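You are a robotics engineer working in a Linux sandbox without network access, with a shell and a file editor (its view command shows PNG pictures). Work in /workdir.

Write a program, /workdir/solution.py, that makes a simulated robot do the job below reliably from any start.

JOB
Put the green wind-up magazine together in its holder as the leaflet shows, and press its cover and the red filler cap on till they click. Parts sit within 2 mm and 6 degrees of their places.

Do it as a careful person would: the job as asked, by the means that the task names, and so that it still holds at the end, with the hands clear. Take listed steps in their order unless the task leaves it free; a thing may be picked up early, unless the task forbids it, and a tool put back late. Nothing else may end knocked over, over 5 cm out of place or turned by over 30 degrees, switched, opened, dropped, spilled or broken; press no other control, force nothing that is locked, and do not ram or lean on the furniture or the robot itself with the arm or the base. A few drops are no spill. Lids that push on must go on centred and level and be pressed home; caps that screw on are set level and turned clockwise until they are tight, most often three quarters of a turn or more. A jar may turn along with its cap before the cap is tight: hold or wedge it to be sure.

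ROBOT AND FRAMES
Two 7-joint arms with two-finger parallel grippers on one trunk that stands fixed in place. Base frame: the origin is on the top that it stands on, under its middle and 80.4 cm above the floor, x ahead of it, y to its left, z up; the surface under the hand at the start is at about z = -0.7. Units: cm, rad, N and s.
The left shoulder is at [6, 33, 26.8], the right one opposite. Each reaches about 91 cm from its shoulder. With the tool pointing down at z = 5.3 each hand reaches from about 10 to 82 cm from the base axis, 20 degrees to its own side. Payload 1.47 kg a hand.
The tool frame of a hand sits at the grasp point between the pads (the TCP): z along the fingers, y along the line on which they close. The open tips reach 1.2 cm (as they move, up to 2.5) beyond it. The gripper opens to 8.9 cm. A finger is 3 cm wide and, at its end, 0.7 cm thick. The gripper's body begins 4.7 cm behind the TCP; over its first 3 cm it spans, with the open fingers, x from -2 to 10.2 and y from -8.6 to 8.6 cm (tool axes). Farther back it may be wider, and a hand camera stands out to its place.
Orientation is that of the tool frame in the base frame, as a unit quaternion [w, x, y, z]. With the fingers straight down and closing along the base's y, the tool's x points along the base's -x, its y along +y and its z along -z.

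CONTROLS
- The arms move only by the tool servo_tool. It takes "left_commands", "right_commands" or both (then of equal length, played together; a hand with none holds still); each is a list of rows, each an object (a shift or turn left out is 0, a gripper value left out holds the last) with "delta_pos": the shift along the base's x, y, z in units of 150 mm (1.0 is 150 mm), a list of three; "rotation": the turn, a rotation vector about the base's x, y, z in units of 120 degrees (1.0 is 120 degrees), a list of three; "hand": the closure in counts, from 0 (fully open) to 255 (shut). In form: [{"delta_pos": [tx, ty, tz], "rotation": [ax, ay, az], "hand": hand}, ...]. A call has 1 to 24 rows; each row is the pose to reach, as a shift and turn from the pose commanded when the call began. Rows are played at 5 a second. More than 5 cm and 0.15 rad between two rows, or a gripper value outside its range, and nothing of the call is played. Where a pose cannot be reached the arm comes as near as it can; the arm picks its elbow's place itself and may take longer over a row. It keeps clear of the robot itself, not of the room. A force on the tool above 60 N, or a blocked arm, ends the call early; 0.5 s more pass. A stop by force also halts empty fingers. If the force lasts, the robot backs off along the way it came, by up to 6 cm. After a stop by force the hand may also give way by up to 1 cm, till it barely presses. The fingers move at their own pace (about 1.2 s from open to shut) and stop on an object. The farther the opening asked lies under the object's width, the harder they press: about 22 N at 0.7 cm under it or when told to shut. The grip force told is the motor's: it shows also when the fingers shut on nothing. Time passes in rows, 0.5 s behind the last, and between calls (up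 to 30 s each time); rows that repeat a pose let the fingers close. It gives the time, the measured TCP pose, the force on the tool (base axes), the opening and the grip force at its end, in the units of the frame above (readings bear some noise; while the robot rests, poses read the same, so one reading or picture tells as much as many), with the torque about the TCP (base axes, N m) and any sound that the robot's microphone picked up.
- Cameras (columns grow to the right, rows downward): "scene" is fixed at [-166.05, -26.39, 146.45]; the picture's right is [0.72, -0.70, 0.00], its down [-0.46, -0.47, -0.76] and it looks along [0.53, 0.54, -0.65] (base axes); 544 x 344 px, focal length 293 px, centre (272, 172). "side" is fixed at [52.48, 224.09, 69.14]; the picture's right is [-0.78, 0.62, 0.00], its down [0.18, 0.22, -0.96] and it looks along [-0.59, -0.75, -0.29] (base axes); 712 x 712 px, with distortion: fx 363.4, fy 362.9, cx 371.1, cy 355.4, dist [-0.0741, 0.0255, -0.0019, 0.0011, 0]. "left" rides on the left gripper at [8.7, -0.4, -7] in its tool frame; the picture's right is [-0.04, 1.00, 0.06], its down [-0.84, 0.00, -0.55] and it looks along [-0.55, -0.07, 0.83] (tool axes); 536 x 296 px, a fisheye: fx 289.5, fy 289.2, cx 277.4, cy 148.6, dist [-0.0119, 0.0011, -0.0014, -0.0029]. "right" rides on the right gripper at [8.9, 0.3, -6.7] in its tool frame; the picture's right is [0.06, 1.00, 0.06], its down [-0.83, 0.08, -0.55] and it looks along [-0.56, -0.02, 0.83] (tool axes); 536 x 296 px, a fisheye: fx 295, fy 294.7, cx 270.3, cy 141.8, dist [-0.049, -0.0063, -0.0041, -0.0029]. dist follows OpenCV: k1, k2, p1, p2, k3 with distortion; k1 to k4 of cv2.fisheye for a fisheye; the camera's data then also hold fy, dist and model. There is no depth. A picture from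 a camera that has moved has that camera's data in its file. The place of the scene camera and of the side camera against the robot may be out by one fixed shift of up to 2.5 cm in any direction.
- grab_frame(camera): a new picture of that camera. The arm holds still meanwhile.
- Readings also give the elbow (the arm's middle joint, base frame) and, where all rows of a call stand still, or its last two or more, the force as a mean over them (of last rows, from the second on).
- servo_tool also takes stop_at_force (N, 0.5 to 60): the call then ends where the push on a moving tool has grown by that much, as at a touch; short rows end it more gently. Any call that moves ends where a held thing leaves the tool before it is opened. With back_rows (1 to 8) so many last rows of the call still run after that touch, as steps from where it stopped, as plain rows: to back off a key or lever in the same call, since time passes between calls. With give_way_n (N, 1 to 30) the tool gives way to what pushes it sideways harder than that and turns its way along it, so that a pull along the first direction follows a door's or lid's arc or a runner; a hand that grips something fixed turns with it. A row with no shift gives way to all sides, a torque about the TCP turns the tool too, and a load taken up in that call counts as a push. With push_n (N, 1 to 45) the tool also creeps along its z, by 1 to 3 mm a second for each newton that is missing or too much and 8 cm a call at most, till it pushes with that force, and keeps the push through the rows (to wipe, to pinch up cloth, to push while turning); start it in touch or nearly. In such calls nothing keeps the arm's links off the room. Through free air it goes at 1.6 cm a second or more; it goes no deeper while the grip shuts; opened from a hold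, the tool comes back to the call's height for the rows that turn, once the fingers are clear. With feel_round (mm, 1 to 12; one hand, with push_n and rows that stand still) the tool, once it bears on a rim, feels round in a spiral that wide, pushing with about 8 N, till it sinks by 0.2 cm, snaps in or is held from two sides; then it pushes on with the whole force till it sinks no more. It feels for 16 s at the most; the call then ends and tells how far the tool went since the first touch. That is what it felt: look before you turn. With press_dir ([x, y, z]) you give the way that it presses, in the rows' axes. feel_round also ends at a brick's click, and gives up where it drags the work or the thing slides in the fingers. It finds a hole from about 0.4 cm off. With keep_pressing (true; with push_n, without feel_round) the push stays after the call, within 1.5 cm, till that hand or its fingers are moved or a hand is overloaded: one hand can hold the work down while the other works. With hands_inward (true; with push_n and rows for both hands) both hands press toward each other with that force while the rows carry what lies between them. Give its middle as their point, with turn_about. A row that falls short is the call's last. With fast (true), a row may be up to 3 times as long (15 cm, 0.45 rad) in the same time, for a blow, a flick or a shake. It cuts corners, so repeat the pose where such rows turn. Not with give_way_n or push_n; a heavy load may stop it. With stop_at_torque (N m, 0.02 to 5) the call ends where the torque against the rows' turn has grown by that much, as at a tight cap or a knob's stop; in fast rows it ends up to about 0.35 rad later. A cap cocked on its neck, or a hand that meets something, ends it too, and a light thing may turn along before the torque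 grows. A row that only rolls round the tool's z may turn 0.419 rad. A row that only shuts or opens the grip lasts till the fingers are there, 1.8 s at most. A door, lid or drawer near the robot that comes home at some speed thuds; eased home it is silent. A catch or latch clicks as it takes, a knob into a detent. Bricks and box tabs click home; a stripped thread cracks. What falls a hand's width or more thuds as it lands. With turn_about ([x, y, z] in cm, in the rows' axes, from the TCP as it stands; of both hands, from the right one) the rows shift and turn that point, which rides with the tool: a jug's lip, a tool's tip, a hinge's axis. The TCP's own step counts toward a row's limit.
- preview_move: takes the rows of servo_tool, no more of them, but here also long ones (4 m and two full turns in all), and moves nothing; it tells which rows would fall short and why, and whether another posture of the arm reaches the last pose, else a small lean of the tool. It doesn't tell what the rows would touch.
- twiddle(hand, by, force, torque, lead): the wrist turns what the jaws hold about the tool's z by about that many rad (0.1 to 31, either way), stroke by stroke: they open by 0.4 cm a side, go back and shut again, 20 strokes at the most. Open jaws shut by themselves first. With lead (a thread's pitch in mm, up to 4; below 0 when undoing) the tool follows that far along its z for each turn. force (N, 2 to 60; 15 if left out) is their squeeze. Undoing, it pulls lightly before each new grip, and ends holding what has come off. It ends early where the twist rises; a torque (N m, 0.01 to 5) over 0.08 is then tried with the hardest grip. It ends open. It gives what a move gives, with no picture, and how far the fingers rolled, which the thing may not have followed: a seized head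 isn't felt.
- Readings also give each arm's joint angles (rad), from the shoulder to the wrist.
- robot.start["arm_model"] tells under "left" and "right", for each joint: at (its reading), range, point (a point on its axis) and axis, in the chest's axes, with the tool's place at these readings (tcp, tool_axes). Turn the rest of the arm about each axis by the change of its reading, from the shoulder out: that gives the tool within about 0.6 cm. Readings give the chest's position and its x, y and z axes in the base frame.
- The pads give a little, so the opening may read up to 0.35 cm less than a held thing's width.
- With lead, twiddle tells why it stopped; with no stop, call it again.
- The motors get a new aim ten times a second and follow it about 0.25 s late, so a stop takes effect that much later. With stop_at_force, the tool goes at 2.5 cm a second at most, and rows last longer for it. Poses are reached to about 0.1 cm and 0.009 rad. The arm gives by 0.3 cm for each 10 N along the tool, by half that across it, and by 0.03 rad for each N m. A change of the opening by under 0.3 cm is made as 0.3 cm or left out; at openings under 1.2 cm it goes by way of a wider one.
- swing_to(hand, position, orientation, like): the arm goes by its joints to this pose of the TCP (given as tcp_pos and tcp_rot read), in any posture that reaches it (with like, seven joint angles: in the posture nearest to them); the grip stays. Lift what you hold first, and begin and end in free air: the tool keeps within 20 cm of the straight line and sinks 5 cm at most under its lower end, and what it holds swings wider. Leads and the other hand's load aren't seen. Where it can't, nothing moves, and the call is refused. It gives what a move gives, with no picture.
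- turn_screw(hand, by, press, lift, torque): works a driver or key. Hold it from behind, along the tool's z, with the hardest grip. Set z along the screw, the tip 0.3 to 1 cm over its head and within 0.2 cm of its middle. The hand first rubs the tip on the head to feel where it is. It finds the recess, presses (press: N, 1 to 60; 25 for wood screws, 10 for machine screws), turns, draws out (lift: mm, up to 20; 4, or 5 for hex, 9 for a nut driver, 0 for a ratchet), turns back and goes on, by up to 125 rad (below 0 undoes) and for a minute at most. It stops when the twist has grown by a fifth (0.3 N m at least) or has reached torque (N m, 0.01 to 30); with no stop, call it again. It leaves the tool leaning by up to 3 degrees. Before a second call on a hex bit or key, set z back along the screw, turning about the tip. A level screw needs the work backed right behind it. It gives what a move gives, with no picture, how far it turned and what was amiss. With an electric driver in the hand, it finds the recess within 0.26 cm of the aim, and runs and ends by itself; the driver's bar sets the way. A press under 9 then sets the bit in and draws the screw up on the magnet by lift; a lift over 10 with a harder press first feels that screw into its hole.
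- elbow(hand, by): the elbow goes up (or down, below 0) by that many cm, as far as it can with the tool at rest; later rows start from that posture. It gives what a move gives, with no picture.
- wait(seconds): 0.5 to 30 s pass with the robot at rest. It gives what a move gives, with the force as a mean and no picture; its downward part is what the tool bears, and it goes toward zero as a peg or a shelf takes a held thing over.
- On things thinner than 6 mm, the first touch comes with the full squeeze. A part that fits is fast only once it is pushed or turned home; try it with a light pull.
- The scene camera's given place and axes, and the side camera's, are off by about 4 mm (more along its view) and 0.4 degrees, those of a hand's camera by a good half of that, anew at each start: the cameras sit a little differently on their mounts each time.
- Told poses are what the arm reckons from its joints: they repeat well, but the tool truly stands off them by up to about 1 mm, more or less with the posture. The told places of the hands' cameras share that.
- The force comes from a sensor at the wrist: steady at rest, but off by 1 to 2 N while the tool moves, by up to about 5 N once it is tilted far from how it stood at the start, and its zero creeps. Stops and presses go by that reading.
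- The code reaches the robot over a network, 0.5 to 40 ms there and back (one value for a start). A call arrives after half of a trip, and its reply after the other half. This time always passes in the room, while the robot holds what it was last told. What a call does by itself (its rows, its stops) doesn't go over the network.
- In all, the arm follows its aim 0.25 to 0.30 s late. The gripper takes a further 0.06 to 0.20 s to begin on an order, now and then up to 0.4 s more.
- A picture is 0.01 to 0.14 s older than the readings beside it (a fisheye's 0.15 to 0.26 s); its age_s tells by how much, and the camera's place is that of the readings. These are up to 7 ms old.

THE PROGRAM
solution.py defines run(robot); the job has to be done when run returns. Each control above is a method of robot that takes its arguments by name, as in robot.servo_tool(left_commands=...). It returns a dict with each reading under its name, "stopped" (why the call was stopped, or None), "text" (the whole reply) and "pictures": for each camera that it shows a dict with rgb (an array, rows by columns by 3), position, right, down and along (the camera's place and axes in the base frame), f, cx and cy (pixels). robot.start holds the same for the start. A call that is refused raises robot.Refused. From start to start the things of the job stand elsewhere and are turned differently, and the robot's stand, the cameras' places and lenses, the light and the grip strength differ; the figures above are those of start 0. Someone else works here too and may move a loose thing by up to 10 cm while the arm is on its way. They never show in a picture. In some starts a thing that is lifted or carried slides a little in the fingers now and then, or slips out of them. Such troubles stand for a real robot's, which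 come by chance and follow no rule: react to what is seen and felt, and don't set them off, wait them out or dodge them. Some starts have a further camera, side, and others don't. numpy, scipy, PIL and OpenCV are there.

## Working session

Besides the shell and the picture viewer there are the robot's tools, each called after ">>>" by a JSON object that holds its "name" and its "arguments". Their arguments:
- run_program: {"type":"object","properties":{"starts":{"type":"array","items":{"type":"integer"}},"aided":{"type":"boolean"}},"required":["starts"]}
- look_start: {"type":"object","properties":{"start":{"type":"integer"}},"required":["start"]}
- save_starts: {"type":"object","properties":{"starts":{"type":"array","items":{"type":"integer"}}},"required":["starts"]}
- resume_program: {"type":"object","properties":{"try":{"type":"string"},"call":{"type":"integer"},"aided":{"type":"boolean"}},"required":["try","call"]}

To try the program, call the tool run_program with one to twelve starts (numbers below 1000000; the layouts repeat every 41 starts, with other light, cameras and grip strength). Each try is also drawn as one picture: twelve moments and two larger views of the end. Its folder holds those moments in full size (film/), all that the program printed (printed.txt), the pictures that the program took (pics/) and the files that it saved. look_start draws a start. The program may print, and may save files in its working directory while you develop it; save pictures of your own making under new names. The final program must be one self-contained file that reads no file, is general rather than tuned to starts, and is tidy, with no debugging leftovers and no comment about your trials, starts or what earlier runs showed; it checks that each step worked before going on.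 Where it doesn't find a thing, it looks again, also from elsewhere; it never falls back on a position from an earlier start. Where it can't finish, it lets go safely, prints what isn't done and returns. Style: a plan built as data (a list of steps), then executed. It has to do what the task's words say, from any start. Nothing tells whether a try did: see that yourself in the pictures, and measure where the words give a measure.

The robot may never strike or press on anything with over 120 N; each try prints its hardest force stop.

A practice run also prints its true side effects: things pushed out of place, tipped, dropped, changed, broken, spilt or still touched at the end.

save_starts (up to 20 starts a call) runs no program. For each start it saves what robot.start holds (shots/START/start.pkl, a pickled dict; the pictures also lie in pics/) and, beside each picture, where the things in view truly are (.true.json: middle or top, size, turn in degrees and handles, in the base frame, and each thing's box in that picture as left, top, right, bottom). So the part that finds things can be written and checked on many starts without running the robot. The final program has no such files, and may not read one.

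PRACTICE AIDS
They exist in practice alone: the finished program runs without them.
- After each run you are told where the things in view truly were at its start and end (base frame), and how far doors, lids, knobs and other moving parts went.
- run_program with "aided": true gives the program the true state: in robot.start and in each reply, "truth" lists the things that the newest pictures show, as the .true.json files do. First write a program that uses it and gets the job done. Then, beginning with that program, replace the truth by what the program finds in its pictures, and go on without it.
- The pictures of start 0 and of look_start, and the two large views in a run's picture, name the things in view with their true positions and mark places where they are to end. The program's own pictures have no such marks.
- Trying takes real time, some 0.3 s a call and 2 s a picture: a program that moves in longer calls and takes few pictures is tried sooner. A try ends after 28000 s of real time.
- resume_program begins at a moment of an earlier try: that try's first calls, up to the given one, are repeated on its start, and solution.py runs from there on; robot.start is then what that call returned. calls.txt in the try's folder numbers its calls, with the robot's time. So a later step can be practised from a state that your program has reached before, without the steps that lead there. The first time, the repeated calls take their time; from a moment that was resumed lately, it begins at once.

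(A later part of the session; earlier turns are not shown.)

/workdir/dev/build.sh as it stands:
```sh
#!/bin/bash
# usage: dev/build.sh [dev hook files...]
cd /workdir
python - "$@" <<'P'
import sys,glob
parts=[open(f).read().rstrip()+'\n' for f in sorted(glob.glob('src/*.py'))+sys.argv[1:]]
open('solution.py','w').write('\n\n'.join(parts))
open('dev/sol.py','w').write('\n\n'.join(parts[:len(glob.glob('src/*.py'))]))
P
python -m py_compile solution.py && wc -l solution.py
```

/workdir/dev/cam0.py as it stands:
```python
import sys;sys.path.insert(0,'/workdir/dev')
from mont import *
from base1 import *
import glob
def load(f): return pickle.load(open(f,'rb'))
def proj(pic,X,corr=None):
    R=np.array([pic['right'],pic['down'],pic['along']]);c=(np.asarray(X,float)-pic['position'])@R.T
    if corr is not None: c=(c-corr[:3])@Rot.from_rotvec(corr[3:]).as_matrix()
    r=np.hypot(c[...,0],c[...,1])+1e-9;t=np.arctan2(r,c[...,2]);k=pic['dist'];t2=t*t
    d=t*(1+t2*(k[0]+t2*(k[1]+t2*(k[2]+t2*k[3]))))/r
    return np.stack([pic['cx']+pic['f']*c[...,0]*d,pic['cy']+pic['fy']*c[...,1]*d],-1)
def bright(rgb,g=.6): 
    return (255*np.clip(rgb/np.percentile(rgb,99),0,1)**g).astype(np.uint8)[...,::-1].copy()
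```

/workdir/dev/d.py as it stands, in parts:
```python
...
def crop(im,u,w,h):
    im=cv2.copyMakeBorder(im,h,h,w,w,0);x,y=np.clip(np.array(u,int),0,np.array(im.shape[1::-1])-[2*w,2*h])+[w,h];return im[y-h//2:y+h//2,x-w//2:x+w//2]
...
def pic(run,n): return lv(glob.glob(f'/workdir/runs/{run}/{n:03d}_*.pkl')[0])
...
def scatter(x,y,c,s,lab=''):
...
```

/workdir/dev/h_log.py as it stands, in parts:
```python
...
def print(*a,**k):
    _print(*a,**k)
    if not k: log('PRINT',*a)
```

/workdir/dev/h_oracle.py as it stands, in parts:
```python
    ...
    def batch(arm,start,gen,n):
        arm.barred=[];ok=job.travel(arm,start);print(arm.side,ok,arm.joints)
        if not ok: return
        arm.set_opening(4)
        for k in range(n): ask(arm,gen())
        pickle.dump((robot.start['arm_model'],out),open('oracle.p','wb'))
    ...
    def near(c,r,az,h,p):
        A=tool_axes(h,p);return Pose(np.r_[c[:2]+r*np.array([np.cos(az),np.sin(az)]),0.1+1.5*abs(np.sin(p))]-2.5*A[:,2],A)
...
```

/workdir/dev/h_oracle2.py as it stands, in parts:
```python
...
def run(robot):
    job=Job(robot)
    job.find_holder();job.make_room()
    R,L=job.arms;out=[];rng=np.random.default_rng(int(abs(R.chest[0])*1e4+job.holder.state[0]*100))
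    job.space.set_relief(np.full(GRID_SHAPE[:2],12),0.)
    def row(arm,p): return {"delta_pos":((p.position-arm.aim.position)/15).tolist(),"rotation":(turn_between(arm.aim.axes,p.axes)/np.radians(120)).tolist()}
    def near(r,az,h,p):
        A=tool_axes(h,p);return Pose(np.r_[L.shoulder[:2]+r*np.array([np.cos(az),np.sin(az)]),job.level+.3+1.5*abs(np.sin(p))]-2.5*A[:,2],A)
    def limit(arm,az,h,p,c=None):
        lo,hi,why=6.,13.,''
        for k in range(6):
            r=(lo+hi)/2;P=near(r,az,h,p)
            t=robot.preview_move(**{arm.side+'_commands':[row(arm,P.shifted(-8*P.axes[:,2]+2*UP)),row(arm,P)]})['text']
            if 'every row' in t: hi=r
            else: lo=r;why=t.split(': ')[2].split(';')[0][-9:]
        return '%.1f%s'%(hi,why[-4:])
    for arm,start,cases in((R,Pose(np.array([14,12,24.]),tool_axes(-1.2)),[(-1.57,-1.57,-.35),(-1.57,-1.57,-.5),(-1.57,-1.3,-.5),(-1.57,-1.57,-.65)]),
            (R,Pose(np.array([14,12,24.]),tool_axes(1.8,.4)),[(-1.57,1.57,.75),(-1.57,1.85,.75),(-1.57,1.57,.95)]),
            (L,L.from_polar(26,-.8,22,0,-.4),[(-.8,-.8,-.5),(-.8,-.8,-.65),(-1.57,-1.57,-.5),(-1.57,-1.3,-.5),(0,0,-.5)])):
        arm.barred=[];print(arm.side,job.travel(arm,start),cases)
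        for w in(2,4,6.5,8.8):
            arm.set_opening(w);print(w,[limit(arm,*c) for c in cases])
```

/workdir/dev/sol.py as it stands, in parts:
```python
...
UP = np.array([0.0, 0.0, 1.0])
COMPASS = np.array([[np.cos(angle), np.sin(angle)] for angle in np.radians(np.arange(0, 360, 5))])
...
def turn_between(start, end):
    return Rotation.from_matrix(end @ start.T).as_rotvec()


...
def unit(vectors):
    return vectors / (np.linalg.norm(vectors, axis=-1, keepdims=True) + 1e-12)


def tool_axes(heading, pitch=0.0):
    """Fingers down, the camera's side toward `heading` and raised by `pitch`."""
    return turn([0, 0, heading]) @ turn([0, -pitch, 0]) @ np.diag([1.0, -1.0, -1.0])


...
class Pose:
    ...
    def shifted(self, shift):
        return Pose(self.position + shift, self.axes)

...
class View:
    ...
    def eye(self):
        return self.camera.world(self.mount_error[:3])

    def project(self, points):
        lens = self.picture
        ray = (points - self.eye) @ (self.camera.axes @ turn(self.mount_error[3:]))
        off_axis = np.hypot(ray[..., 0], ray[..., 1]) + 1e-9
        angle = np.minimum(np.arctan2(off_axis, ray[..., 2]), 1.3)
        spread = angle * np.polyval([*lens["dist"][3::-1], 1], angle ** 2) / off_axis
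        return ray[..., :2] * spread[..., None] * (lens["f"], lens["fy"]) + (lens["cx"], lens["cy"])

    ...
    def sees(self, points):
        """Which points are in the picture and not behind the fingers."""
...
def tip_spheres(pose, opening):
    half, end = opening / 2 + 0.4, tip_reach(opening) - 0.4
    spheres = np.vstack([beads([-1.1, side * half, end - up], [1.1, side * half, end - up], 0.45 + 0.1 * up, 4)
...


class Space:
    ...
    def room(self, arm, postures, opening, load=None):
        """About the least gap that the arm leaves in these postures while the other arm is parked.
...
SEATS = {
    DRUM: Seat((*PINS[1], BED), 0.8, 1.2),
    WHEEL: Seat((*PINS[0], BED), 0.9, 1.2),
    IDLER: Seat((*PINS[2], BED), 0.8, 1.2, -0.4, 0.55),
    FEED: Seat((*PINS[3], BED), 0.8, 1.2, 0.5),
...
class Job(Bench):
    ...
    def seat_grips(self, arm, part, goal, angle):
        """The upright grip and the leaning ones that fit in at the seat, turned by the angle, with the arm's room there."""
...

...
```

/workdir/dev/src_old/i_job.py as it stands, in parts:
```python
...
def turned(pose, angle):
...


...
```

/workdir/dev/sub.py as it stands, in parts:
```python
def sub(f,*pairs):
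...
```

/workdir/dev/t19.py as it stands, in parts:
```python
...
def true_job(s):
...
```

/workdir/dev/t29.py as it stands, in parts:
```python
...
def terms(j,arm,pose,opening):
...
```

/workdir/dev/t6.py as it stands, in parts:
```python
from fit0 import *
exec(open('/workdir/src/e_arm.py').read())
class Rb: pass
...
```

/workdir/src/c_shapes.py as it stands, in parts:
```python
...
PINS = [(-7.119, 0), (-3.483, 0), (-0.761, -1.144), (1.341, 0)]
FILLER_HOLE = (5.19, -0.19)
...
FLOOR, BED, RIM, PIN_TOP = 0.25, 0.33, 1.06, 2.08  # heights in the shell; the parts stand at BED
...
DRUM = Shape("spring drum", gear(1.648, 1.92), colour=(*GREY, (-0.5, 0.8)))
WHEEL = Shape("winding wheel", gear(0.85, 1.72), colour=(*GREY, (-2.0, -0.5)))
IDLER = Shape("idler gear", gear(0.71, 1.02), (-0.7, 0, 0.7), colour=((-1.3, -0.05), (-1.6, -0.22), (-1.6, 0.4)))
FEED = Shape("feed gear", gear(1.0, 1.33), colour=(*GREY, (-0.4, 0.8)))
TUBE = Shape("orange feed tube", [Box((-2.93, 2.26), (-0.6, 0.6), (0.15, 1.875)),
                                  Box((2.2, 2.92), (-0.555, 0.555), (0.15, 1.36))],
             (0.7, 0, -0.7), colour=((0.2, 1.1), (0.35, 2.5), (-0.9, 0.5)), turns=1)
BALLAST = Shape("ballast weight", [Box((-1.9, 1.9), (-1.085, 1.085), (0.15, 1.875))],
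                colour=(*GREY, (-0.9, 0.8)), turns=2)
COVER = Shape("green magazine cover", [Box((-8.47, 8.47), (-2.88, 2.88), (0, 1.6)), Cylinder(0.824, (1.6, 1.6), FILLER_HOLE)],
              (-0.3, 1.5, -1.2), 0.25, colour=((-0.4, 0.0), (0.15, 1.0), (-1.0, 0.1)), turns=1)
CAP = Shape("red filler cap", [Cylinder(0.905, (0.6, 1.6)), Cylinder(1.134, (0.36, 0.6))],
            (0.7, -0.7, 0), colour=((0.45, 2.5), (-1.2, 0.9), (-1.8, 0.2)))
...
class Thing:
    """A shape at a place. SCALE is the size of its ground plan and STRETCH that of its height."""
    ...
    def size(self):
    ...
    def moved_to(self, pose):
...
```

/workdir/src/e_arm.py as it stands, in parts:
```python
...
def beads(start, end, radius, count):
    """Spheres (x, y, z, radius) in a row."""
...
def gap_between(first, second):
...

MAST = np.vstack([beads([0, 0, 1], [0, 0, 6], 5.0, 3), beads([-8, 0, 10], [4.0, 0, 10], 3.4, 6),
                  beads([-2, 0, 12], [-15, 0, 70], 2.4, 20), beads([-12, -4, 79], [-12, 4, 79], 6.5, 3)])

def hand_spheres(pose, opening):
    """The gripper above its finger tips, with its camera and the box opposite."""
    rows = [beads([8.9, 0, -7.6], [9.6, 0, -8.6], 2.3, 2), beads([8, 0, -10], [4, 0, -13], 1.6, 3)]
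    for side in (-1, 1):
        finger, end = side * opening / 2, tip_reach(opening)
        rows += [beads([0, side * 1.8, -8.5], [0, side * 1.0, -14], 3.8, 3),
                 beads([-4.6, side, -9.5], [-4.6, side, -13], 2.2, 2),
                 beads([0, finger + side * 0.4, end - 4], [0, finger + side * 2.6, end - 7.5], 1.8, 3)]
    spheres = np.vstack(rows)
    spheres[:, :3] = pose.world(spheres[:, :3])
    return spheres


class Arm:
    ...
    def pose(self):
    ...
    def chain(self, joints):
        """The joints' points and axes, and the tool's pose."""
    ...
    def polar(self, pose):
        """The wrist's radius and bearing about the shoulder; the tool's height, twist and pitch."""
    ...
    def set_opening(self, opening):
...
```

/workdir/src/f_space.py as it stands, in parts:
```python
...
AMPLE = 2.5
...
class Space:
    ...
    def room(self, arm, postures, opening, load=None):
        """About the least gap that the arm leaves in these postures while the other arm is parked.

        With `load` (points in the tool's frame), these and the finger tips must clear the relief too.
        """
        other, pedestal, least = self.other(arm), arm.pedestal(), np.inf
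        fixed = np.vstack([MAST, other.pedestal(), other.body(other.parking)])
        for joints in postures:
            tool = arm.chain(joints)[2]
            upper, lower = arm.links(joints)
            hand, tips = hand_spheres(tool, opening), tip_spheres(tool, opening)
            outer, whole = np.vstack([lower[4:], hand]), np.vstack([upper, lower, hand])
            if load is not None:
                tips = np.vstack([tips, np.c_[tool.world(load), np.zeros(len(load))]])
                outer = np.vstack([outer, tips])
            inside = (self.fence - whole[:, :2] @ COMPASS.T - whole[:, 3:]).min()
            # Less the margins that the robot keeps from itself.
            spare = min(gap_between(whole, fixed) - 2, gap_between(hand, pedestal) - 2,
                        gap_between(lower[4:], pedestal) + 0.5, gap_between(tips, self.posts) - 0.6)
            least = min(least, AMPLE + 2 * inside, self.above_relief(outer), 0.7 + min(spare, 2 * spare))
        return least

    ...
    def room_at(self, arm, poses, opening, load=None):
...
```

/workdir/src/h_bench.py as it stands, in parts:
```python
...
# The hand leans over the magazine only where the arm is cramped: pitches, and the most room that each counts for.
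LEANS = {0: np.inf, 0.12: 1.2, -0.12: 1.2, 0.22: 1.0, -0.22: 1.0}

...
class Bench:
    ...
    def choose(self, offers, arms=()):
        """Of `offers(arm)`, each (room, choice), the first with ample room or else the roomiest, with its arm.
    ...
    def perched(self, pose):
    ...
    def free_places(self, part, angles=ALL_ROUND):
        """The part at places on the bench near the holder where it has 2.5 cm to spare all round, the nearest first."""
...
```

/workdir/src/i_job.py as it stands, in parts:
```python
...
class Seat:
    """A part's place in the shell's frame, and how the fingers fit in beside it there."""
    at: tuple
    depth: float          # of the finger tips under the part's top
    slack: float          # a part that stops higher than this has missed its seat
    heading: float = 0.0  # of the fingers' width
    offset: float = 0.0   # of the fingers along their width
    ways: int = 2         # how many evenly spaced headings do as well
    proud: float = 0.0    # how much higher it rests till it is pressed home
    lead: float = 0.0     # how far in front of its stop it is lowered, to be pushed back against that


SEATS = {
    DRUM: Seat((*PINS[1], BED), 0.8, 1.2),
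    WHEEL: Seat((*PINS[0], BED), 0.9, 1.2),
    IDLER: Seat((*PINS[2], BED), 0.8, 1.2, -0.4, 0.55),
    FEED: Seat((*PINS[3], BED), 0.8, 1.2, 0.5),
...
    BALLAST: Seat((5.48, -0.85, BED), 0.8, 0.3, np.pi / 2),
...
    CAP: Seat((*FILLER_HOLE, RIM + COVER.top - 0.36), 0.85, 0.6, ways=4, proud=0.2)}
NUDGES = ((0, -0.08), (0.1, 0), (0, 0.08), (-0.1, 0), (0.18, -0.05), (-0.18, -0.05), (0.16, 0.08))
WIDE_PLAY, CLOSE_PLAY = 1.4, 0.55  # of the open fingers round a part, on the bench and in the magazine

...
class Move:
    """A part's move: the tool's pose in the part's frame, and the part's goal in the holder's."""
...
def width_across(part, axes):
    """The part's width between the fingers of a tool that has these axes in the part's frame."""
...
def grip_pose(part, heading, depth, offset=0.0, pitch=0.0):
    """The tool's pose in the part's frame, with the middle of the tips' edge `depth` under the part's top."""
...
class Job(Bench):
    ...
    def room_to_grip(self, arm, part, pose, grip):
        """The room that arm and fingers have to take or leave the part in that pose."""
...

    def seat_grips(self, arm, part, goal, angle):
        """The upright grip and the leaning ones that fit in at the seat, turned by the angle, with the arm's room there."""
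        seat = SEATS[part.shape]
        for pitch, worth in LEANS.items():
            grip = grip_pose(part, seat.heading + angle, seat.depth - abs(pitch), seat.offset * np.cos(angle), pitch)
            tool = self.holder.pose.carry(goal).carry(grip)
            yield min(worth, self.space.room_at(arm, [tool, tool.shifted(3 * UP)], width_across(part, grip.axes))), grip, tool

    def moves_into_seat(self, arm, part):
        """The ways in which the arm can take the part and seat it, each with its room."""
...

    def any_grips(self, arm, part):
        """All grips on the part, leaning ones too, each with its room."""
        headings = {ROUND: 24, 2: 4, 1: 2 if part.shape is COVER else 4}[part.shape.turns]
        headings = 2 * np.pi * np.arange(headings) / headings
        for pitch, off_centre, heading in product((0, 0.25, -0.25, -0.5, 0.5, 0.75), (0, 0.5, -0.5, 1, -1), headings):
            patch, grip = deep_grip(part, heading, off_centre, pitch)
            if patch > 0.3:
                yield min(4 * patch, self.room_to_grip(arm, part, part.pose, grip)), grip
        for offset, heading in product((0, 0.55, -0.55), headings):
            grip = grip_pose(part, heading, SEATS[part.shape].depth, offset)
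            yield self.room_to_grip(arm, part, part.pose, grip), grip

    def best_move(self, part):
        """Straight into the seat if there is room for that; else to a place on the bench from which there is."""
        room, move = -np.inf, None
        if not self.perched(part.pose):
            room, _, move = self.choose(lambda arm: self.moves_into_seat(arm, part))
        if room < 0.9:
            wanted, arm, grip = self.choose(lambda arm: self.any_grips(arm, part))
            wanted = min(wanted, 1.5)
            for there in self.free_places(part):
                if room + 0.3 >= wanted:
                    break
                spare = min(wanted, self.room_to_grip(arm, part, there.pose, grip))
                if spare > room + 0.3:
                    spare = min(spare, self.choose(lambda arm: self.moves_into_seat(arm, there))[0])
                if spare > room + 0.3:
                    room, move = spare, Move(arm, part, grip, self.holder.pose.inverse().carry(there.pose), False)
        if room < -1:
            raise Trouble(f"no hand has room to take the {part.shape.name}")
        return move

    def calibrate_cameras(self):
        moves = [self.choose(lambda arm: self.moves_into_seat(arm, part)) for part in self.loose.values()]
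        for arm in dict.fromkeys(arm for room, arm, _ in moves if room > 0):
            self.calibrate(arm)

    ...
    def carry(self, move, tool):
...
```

```bash
cd /workdir/dev && cat > t30.py <<'E'
from t29 import *
def post(self,pose,sw):
        _, bearing, _, twist, _ = self.polar(pose)
        first, last = np.sign(self.model["axis"][[0, 6], 2])
        joints = np.array([first * bearing-sw, -0.1, sw, 2.1, 0, 1.14, last * twist])
        ease = np.array([1, 1, 0.0, 1, 1, 1, 1])
        for _ in range(60):
            points, axes, tool = self.chain(joints)
            miss = np.r_[(pose.position - tool.position) / 30, turn_between(tool.axes, pose.axes)]
            if np.abs(miss).max() < 2e-3: return joints
            slope = np.c_[np.cross(axes, tool.position - points) / 30, axes].T
            step = ease * (slope.T @ np.linalg.solve(slope * ease @ slope.T + 1e-3 * np.eye(6), miss))
            joints = joints + step / max(1, np.abs(step).max() / 0.4)
j,T=true_job(31);a=j.arms[1];p=j.loose[FEED]
tool=next(j.seat_grips(a,p,Pose(np.array(SEATS[FEED].at)*j.holder.size[[0,0,1]],np.eye(3)),0))[2]
for sw in(0,.5,1,1.5,2,2.4,-1,-1.5,-2):
    q=post(a,tool,sw);print(sw,q,q is not None and (a.chain(q)[0][3],round(j.space.room(a,[q],2),1)))
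for s in(31,7):
  j,T=true_job(s)
  for sh,seat in SEATS.items():
    p=Thing(sh,np.zeros(3),0,j.holder.size);g=Pose(np.array(seat.at)*j.holder.size[[0,0,1]],np.eye(3))
    print(s,sh.name[-8:],[np.array([max(x[0] for x in j.seat_grips(a,p,g,2*np.pi*k/seat.ways)) for k in range(seat.ways)]) for a in j.arms])
E
python t30.py; grep -A22 "best_move winding" ../runs/013_start27/log.txt | grep -v "pic\|support" | cut -c1-110 | tail -9; grep "^calibrate" ../runs/013_start27/log.txt | tail -1
```

```text
0 [-0.48 -0.56  0.    3.19 -0.    0.52 -1.43] (array([-3.9 , 27.88, 54.41]), np.float64(-5.8))
0.5 [-0.76 -0.59  0.5   3.17  0.52  0.57 -1.73] (array([-1.27, 22.56, 53.72]), np.float64(-5.1))
1 [-1.11 -0.76  1.    3.12  0.98  0.77 -2.03] (array([ 1.85, 14.85, 50.03]), np.float64(-4.5))
1.5 [-1.44 -1.71  1.5   3.06  1.51  1.72 -2.3 ] (array([ 7.36,  3.5 , 23.1 ]), np.float64(-6.7))
2 [-2.89  0.88  2.    3.1  -1.11  0.9  -0.74] (array([-13.29,  42.98,  47.17]), np.float64(-3.9))
2.4 [-3.18  0.64  2.4   3.15 -0.75  0.64 -0.98] (array([-8.52, 36.06, 52.61]), np.float64(-5.1))
-1 [ 0.15 -0.76 -1.    3.12 -0.98  0.77 -0.83] (array([-11.22,  40.09,  50.03]), np.float64(-4.5))
-1.5 [ 0.48 -1.71 -1.5   3.06 -1.51  1.71 -0.55] (array([-17.33,  51.15,  23.15]), np.float64(-2.0))
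-2 [ 1.93  0.88 -2.    3.1   1.11  0.9  -2.11] (array([ 3.02, 11.48, 47.15]), np.float64(-3.9))
31 ing drum [array([-inf, -inf]), array([1.2, 1.2])]
31 ng wheel [array([-inf, -inf]), array([1.62, 1.61])]
31 ler gear [array([-inf, -inf]), array([1., 1.])]
31 eed gear [array([-inf, -inf]), array([-inf, -inf])]
31 eed tube [array([-0.85, -0.85]), array([-inf, -inf])]
31 t weight [array([-16.93, -16.94]), array([  1., -inf])]
31 ne cover [array([-inf, -inf]), array([1., 1.])]
31 ller cap [array([-4.06,  -inf, -4.06,  -inf]), array([-inf,   1., -inf, -inf])]
7 ing drum [array([-inf, -inf]), array([1.69, 1.69])]
7 ng wheel [array([-inf, -inf]), array([3.82, 3.82])]
7 ler gear [array([-inf, -inf]), array([1.2, 1.2])]
7 eed gear [array([-inf, -inf]), array([1., 1.])]
7 eed tube [array([1.2, 1.2]), array([1., 1.])]
7 t weight [array([-12.32, -12.3 ]), array([  1., -inf])]
7 ne cover [array([-inf, -inf]), array([1.2, 1.2])]
7 ller cap [array([  0.45, -11.07,   0.46, -11.05]), array([0.54, 1.2 , 0.53, -inf])]
  #158 t306.8 servo r [33.63, -12.68, 2.54] F [0.1, 0.0, 0.3] w 1.6 28.0  
measure_grip [0.02  0.001 0.005] w -0.02 (0.0s)
  #161 t309.3 servo r [33.55, -12.73, 6.47] F [0.1, 0.1, 0.0] w 1.6 27.6  
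route right [11.  1.  6.] room -0.3 n1 (0.0s)
  #162 t311.1 swing r [11.14, 0.85, 6.44] F [0.1, -0.1, 0.1] w 1.6 28.0  
 inhand true 0.01,0.02,0.03
sight_holder [0.026 0.09  0.002 0.002] (0.1s)
  #165 t313.2 servo r [11.15, 0.94, 6.39] F [0.1, -0.2, 0.1] w 1.6 27.7  
  #166 t317.8 servo r [11.2, 0.99, 3.68] F [0.1, -0.2, 0.5] w 1.6 28.1 {'stop_at_force': 3.5} {'stopped': "sto
calibrate 7 views 0.57 [15.431 -4.414  0.133 -0.896  0.953  0.898] true 0.07,0.01,-0.03 yaw 0 me [ 0.325 -0.036  0.009 -0.006  0.006 -0.   ] (1.6s)
```

```bash
cd /workdir/dev
cat h_oracle.py | head -60; cat > t31.py <<'E'
from d import *
ims=[]
for run in('013_start27','016_start71','016_start65'):
    V=[pic(run,int(f.split('/')[-1][:3])) for f in sorted(glob.glob(f'/workdir/runs/{run}/*.pkl'))]
    V=[v for v in V if v.sees(np.array([[3.,0,12],[3,0,2],[-2,0,10]])).all()];V.sort(key=lambda v:np.linalg.norm(v.eye-(0,0,10)))
    for v in V[:1]+V[len(V)//2:][:1]:
        im=bright(v.picture['rgb']).copy()
        for *c,r in MAST[[0,2,3,8,9,12]]:
            away=c-v.eye;ring=COMPASS@np.linalg.svd(away[None])[2][1:];cv2.polylines(im,[v.project(v.eye+unit(away)*np.sqrt(away@away-r*r)+r*ring).astype(np.int32)],True,(255,0,255))
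        ims.append(crop(im,v.project(np.array([0,0,7.])),330,280));print(run,v.eye)
while len(ims)%3: ims.append(ims[0]*0)
cv2.imwrite('c.png',np.vstack([np.hstack(ims[i:i+3]) for i in range(0,len(ims),3)]))
E
python t31.py
```

```text
import pickle,time
def run(robot):
    job=Job(robot)
    job.find_holder();job.make_room()
    R,L=job.arms;out=[];rng=np.random.default_rng(int(abs(R.chest[0])*1e4+job.holder.state[0]*100))
    job.space.set_relief(np.full(GRID_SHAPE[:2],12),0.)
    def row(arm,p): return {"delta_pos":((p.position-arm.aim.position)/15).tolist(),"rotation":(turn_between(arm.aim.axes,p.axes)/np.radians(120)).tolist()}
    def ask(arm,p):
        t=time.time()
        try: r=robot.preview_move(**{arm.side+'_commands':[row(arm,p.shifted(-8*p.axes[:,2]+2*UP)),row(arm,p)]})['text']
        except robot.Refused as e: r='REF '+str(e)
        out.append(dict(side=arm.side,pos=p.position,axes=p.axes,text=r,q={a.side:a.joints for a in job.arms},dt=time.time()-t))
    def batch(arm,start,gen,n):
        arm.barred=[];ok=job.travel(arm,start);print(arm.side,ok,arm.joints)
        if not ok: return
        arm.set_opening(4)
        for k in range(n): ask(arm,gen())
        pickle.dump((robot.start['arm_model'],out),open('oracle.p','wb'))
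    U=rng.uniform
    def near(c,r,az,h,p):
        A=tool_axes(h,p);return Pose(np.r_[c[:2]+r*np.array([np.cos(az),np.sin(az)]),0.1+1.5*abs(np.sin(p))]-2.5*A[:,2],A)
    own=abs(job.holder.state[0]-30.2)<1.5
    print('own',own)
    if own:
        a0=-0.7
        batch(L,L.from_polar(28,a0,20,0,0),lambda:near(L.shoulder,U(7.5,14),a0,a0+U(-1,1),U(-.8,-.25)),120)
        for s in(1,-1): batch(L,L.from_polar(30,a0+s*.4,20,-s*2.6,.5),lambda:near(L.shoulder,U(7.5,14),a0,a0+np.pi+s*U(.2,1.7),U(.4,1.2)),120)
    else:
        def g(base,lo,hi):
            az=U(-1.6,.2);return near(L.shoulder,U(7.5,14),az,az+base+U(-1,1),U(lo,hi))
        batch(R,Pose(np.array([24,14,22.]),tool_axes(-.7)),lambda:g(0,-.7,0),180)
        batch(R,Pose(np.array([24,14,22.]),tool_axes(2.3,.4)),lambda:g(np.pi,.2,1.2),180)
013_start27 [ 0.26 10.43 22.7 ]
013_start27 [-8.07 13.35 45.53]
016_start71 [ 5.23 -1.57 22.81]
016_start71 [ 8.5   7.76 29.41]
016_start65 [ 6.2   7.96 28.94]
016_start65 [21.6   9.32 38.51]
```

View /workdir/dev/c.png

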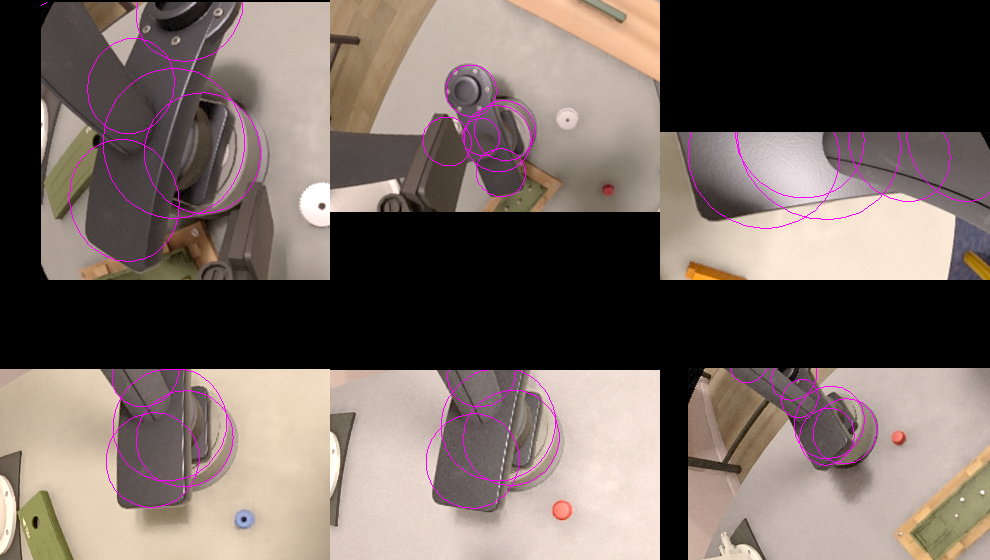

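```bash
cd /workdir/dev && python - <<'E'
s=open('h_oracle.py').read()
s=s[:s.index("    own=abs(")]+'''    for h0,w in((0,2),(1.6,6),(-1.0,2),(2.9,6),(2.9,2),(0,6)):
        def g():
            h=h0+U(-.9,.9);az=U(-1.3,1.3);lean=-np.cos(h-az)
            return near(np.zeros(2),U(6,13),az,h,rng.choice([0,U(0,.7)*np.sign(lean)])).shifted(U(0,2)*UP)
        batch(R,Pose(np.array([24,0,20.]),tool_axes(h0)),g,70,w)
'''
s=s.replace("gen,n):","gen,n,w):").replace("set_opening(4)","set_opening(w)").replace("dict(side=","dict(w=arm.opening,side=")
open('h_oracle3.py','w').write(s)
E
./build.sh dev/h_oracle3.py
```

```text
1697 solution.py
```

>>> {"name": "run_program", "arguments": {"starts": [1], "aided": true}}

```text
start 1: the program ran to its end; ended at 53 s after 445 calls; force stops 0; side effects: none; picture: runs/017_start1/film.png
truly, at the start (base frame, cm): winding wheel middle [40.5, 28.9, 0.5], turned -22.0 degrees; spring drum middle [19.0, 33.0, 0.5], turned -9.0 degrees; idler gear middle [27.9, -3.9, 0.5], turned 95.0 degrees; feed gear middle [21.4, 27.3, 0.5], turned 16.0 degrees; orange feed tube middle [14.5, 13.5, 0.5], turned 98.0 degrees; ballast weight middle [8.5, 12.4, 0.5], turned -83.0 degrees; green magazine cover middle [41.6, 10.3, 0.4], turned -63.0 degrees; red filler cap middle [15.3, -17.4, 0.4], turned 80.0 degrees; magazine leaflet middle [60.8, 20.3, 12.7], turned -88.0 degrees; green magazine shell middle [26.5, 11.8, 1.5], turned -88.0 degrees; wooden roof middle [12.1, 54.1, 1.8], turned -1.0 degrees; pen pot middle [31.7, -26.1, 4.8], turned -22.0 degrees
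truly, at the end (base frame, cm): winding wheel middle [40.5, 28.9, 0.5], turned -22.0 degrees; spring drum middle [19.0, 33.0, 0.5], turned -9.0 degrees; idler gear middle [27.9, -3.9, 0.5], turned 95.0 degrees; feed gear middle [21.4, 27.3, 0.5], turned 16.0 degrees; orange feed tube middle [14.5, 13.5, 0.5], turned 98.0 degrees; ballast weight middle [8.5, 12.4, 0.5], turned -83.0 degrees; green magazine cover middle [41.6, 10.3, 0.4], turned -63.0 degrees; red filler cap middle [15.3, -17.4, 0.4], turned 80.0 degrees; green magazine shell middle [26.5, 11.8, 1.5], turned -88.0 degrees; pen pot middle [31.7, -26.1, 4.8], turned -22.0 degrees; brass thumb nut middle [27.7, -36.4, 4.7], turned -88.0 degrees; magazine leaflet middle [60.8, 20.3, 12.7], turned -88.0 degrees
right True [ 1.025 -0.281  0.045  2.414  0.014  1.011  1.063]
right True [ 1.049 -0.283  0.023  2.417  0.005  1.005 -0.536]
right True [ 0.998 -0.284  0.066  2.417  0.024  1.009  2.051]
right True [ 1.084 -0.284 -0.014  2.419 -0.005  1.002 -1.822]
right True [ 1.084 -0.284 -0.012  2.419 -0.003  1.005 -1.822]
right True [ 1.028 -0.281  0.04   2.414  0.014  1.011  1.058]
```

```bash
cd /workdir/dev && ./build.sh dev/h_log.py; cat > t32.py <<'E'
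from d import *
import re,collections
model,out=pickle.load(open('/workdir/runs/017_start1/oracle.p','rb'))
def kind(o): return 'g' if 'every row' in o['text'] else 'r' if 'no clear posture' in o['text'] or 'no posture' in o['text'] else 'c'
def plot(groups):
    ims=[]
    for name,M in groups.items():
        x=[gap_between(hand_spheres(Pose(o['pos'],o['axes']),o['w']),M) for o in out];y=[gap_between(tip_spheres(Pose(o['pos'],o['axes']),o['w']),MAST) for o in out]
        ims.append(scatter(x,y,[kind(o) for o in out],[2+(o['w']>4) for o in out],'hand gap '+name+' / tip gap'))
    cv2.imwrite('c.png',np.hstack(ims))
if __name__=='__main__':
    print(collections.Counter((kind(o),tuple(re.findall(r'row \d: ([^;)]*)',o['text']))[:1]) for o in out))
    plot(dict(all=MAST,nobracket=np.vstack([MAST[:3],MAST[9:]]),foot=MAST[:1]))
E
python t32.py
```

```text
1735 solution.py
Counter({('g', ()): 246, ('r', ("the arm would meet the robot's body",)): 153, ('c', ("the arm would meet the robot's body",)): 7, ('r', ('joint 2, 4 at its end (1 is at the shoulder',)): 3, ('c', ('the arm would meet the other arm',)): 2, ('c', ('joint 2, 4 at its end (1 is at the shoulder',)): 2, ('c', ('joint 4 at its end (1 is at the shoulder',)): 2, ('c', ('joint 1, 2, 4 at its end (1 is at the shoulder',)): 1, ('r', ('joint 4 at its end (1 is at the shoulder',)): 1, ('r', ('the arm would meet the other arm',)): 1, ('r', ('joint 1, 4 at its end (1 is at the shoulder',)): 1, ('c', ('joint 4, 7 at its end (1 is at the shoulder',)): 1})
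```

View /workdir/dev/c.png

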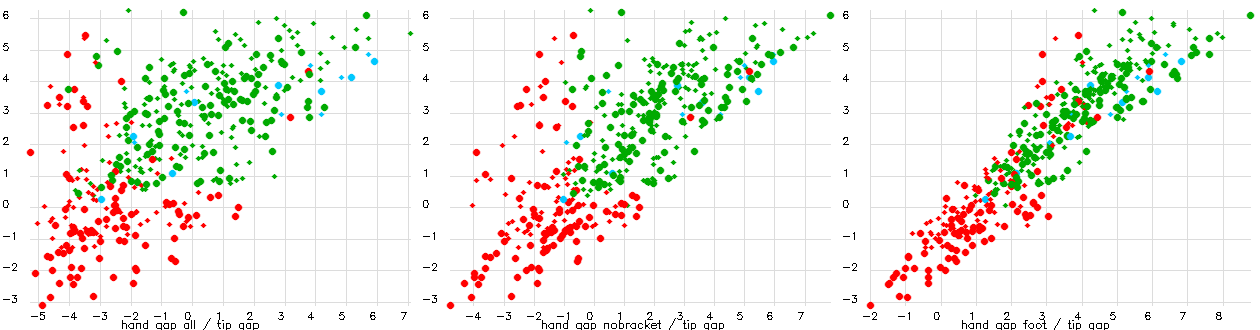

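```bash
cd /workdir/dev
python - <<'E'
from sub import sub
sub('src/e_arm.py',("MAST = np.vstack(","\n\ndef hand_spheres"),
'''POLE = np.vstack([beads([-2, 0, 12], [-15, 0, 70], 2.4, 20), beads([-12, -4, 79], [-12, 4, 79], 6.5, 3)])
# The robot's mast with its foot and bracket: all that it may hide from a camera, and what the arms keep away from.
MAST = np.vstack([beads([0, 0, 1], [0, 0, 6], 5.0, 3), beads([-8, 0, 10], [4.0, 0, 10], 3.4, 6), POLE])
MAST_CORE = np.vstack([beads([0, 0, 1], [0, 0, 6], 3.2, 3), beads([-8, 0, 10], [3.0, 0, 10], 0.8, 8), POLE])
''')
sub('src/f_space.py',"fixed = np.vstack([MAST,","fixed = np.vstack([MAST_CORE,")
sub('src/h_bench.py',"0.22: 1.0, -0.22: 1.0}","0.22: 1.05, -0.22: 1.05, 0.35: 0.9, -0.35: 0.9}")
sub('src/i_job.py',
('''    depth: float  ''',"NUDGES ="),'''    depth: float               # of the finger tips under the part's top
    slack: float               # a part that stops higher than this has missed its seat
    grips: tuple = ((0, 0),)   # headings of the fingers' width, and offsets along it
    proud: float = 0.0         # how much higher it rests till it is pressed home
    lead: float = 0.0          # how far in front of its stop it is lowered, to be pushed back against that

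    def goal(self, size):
        return Pose(np.add(self.at, (self.lead, 0, 0)) * size[[0, 0, 1]], np.eye(3))


SEATS = {
    DRUM: Seat((*PINS[1], BED), 0.8, 1.2, ((0, 0), (-0.7, 0))),
    WHEEL: Seat((*PINS[0], BED), 0.9, 1.2, ((0, 0), (0.6, -0.55), (-0.6, -0.55))),
    IDLER: Seat((*PINS[2], BED), 0.8, 1.2, ((-0.4, 0.55),)),
    FEED: Seat((*PINS[3], BED), 0.8, 1.2, ((0.5, 0), (1.1, 0.55), (-0.1, 0.55))),
    TUBE: Seat((5.82, 1.75, BED), 0.95, 0.3, lead=0.15),
    BALLAST: Seat((5.48, -0.85, BED), 0.8, 0.3, ((np.pi / 2, 0),)),
    COVER: Seat((0, -0.04, RIM), 1.3, 0.22, proud=0.2),
    CAP: Seat((*FILLER_HOLE, RIM + COVER.top - 0.36), 0.85, 0.6, ((0, 0), (np.pi / 2, 0)), proud=0.2)}
''',
("    def seat_grips(","    def any_grips("),'''    def seat_grips(self, part):
        """For either arm and way round: the room at the part's seat, the arm, and the grip that fits in best there."""
        def offers(arm):
            for (pitch, worth), (heading, offset) in product(LEANS.items(), seat.grips):
                grip = grip_pose(part, heading + flip * np.pi, seat.depth - 1.2 * abs(pitch), offset * (-1) ** flip, pitch)
                tool = self.holder.pose.carry(seat.goal(part.size)).carry(grip)
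                yield min(worth, self.space.room_at(arm, [tool, tool.shifted(3 * UP)], width_across(part, grip.axes))), grip

        seat, grips = SEATS[part.shape], []
        for arm, flip in product(self.arms, (0, 1)):
            grips.append(self.choose(offers, [arm]))
        return grips

    def direct_move(self, part, grips):
        """The room, the arm and the move with which the part is best taken by one of these grips and seated."""
        def offers(arm):
            for seat_room, _, grip in (entry for entry in grips if entry[1] is arm):
                twist = arm.polar(self.holder.pose.carry(goal).carry(grip))[3]
                for same in sorted(alike, key=lambda same: abs(arm.polar(same.pose.carry(grip))[3] - twist)):
                    room = self.room_to_grip(arm, part, same.pose, grip)
                    yield min(room, seat_room), Move(arm, same, grip, goal, True)
                    if room >= AMPLE:
                        break

        goal, turns = SEATS[part.shape].goal(part.size), part.shape.turns
        alike = [part.moved_to(part.pose.turned(2 * np.pi * step / turns)) for step in range(turns)]
        return self.choose(offers)

''',
('''        room, move = -np.inf, None
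''',"            for there in self.free_places(part):"),'''        room, move, grips = -np.inf, None, self.seat_grips(part)
        if not self.perched(part.pose):
            room, _, move = self.direct_move(part, grips)
        if room < 0.9:
            wanted, arm, grip = self.choose(lambda arm: self.any_grips(arm, part))
            wanted = min(wanted, 1.5, max(seat_room for seat_room, _, _ in grips))
''',
"self.choose(lambda arm: self.moves_into_seat(arm, there))[0])","self.direct_move(there, grips)[0])",
"[self.choose(lambda arm: self.moves_into_seat(arm, part)) for part","[self.direct_move(part, self.seat_grips(part)) for part")
E
./build.sh dev/h_log.py; export OMP_NUM_THREADS=1 OPENBLAS_NUM_THREADS=1; (python t19.py $(seq 0 20) > /tmp/a.txt & python t19.py $(seq 21 40) > /tmp/b.txt; wait; cat /tmp/a.txt /tmp/b.txt | sed -E 's/ off[0-9.]+ z[-0-9.]+//g; s/ relay//g; s/ \([0-9]s\)//g')
```

```text
1745 solution.py
0 wheel r r2.0 p0.68 | feed r r2.6 p-0.25
1 drum r r3.2 p-0.48 | feed l r3.0 p-0.48
2 drum r r2.6 p-0.48 (15s) | idler r r2.9 p-0.48
3 drum r r2.5 p-0.25 | feed r r3.0 p-0.48 | weight r direct r1.2 p0.00
4 drum r r2.7 p-0.25 | cap r direct r0.9 p0.00
6 weight l r2.8 p0.48 | cap l r1.3 p-0.48 (13s)
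7 wheel l r2.7 p-0.48 | idler l r2.1 p-0.48 (14s)
8 tube r r2.7 p-0.48
9 wheel r direct r1.0 p0.00
10 tube l r2.7 p-0.48
11 drum r r2.9 p0.68 (10s) | idler l r2.9 p-0.48 | feed l r2.5 p-0.48 (19s) | weight l r2.9 p0.25 | cover l r0.8 p-0.48
12 idler l r3.0 p0.25 | tube l r2.7 p0.25
13 wheel r r3.1 p-0.48
14 drum r r3.3 p-0.48 | tube r r2.7 p-0.48
15 tube r r2.3 p-0.25 | weight r direct r1.0 p0.00 | cover r r2.9 p-0.48
16 drum r r2.8 p0.25
17 tube l r2.8 p-0.25 | cover l direct r1.0 p0.00 | cap l r3.1 p0.25
18 tube r r2.0 p0.68
19 drum r r2.4 p-0.48 (13s) | cap l r2.6 p-0.25
20 drum l r3.3 p-0.48
21 feed r r2.8 p-0.48
22 wheel r r1.3 p-0.48 (12s)
23 idler r r2.7 p-0.48 (10s) | weight l r2.7 p-0.25
24 drum r direct r1.1 p0.00 | wheel r r3.1 p-0.48 | feed r r2.5 p-0.25 (19s) | weight r r2.5 p0.68 | cap l r2.3 p-0.25 (16s)
25 tube r r2.8 p-0.25
26 drum r r2.8 p-0.25 | feed l direct r0.9 p0.00 | cover l r2.2 p0.25
27 drum r r2.4 p-0.48 (19s) | idler r r2.6 p-0.48 | feed r r2.5 p-0.48 (18s) | cover l r0.8 p0.00
28 drum r r2.6 p0.68 | idler r r2.9 p-0.48 | weight r r2.1 p-0.48 | cover r direct r0.3 p0.00 | cap r direct r1.2 p0.00
29 weight r r2.6 p0.00 | cap l r2.2 p0.25 (13s)
30 wheel r direct r1.0 p0.00 | tube r r2.7 p-0.48 | weight r r2.6 p0.68 | cover r r3.0 p-0.48
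31 wheel l r2.7 p0.25 | cap l r2.9 p-0.48
32 wheel r r1.8 p-0.48 | cover r r1.7 p0.68 | cap r r3.0 p-0.25
33 weight l r2.4 p-0.48 | cover l direct r0.4 p0.00
34 drum r r3.2 p0.25 | idler l r2.9 p-0.48 | feed l r2.8 p0.25 | tube l r2.6 p0.68
35 no shell
36 drum r r2.7 p-0.48
37 drum r r2.5 p0.25 | feed r r0.1 p-0.48 (15s) | weight r r2.9 p-0.48
38 wheel r direct r1.0 p0.00 | cover r r1.3 p0.25
39 cover l r1.4 p0.68
40 cover l r2.9 p-0.48
```

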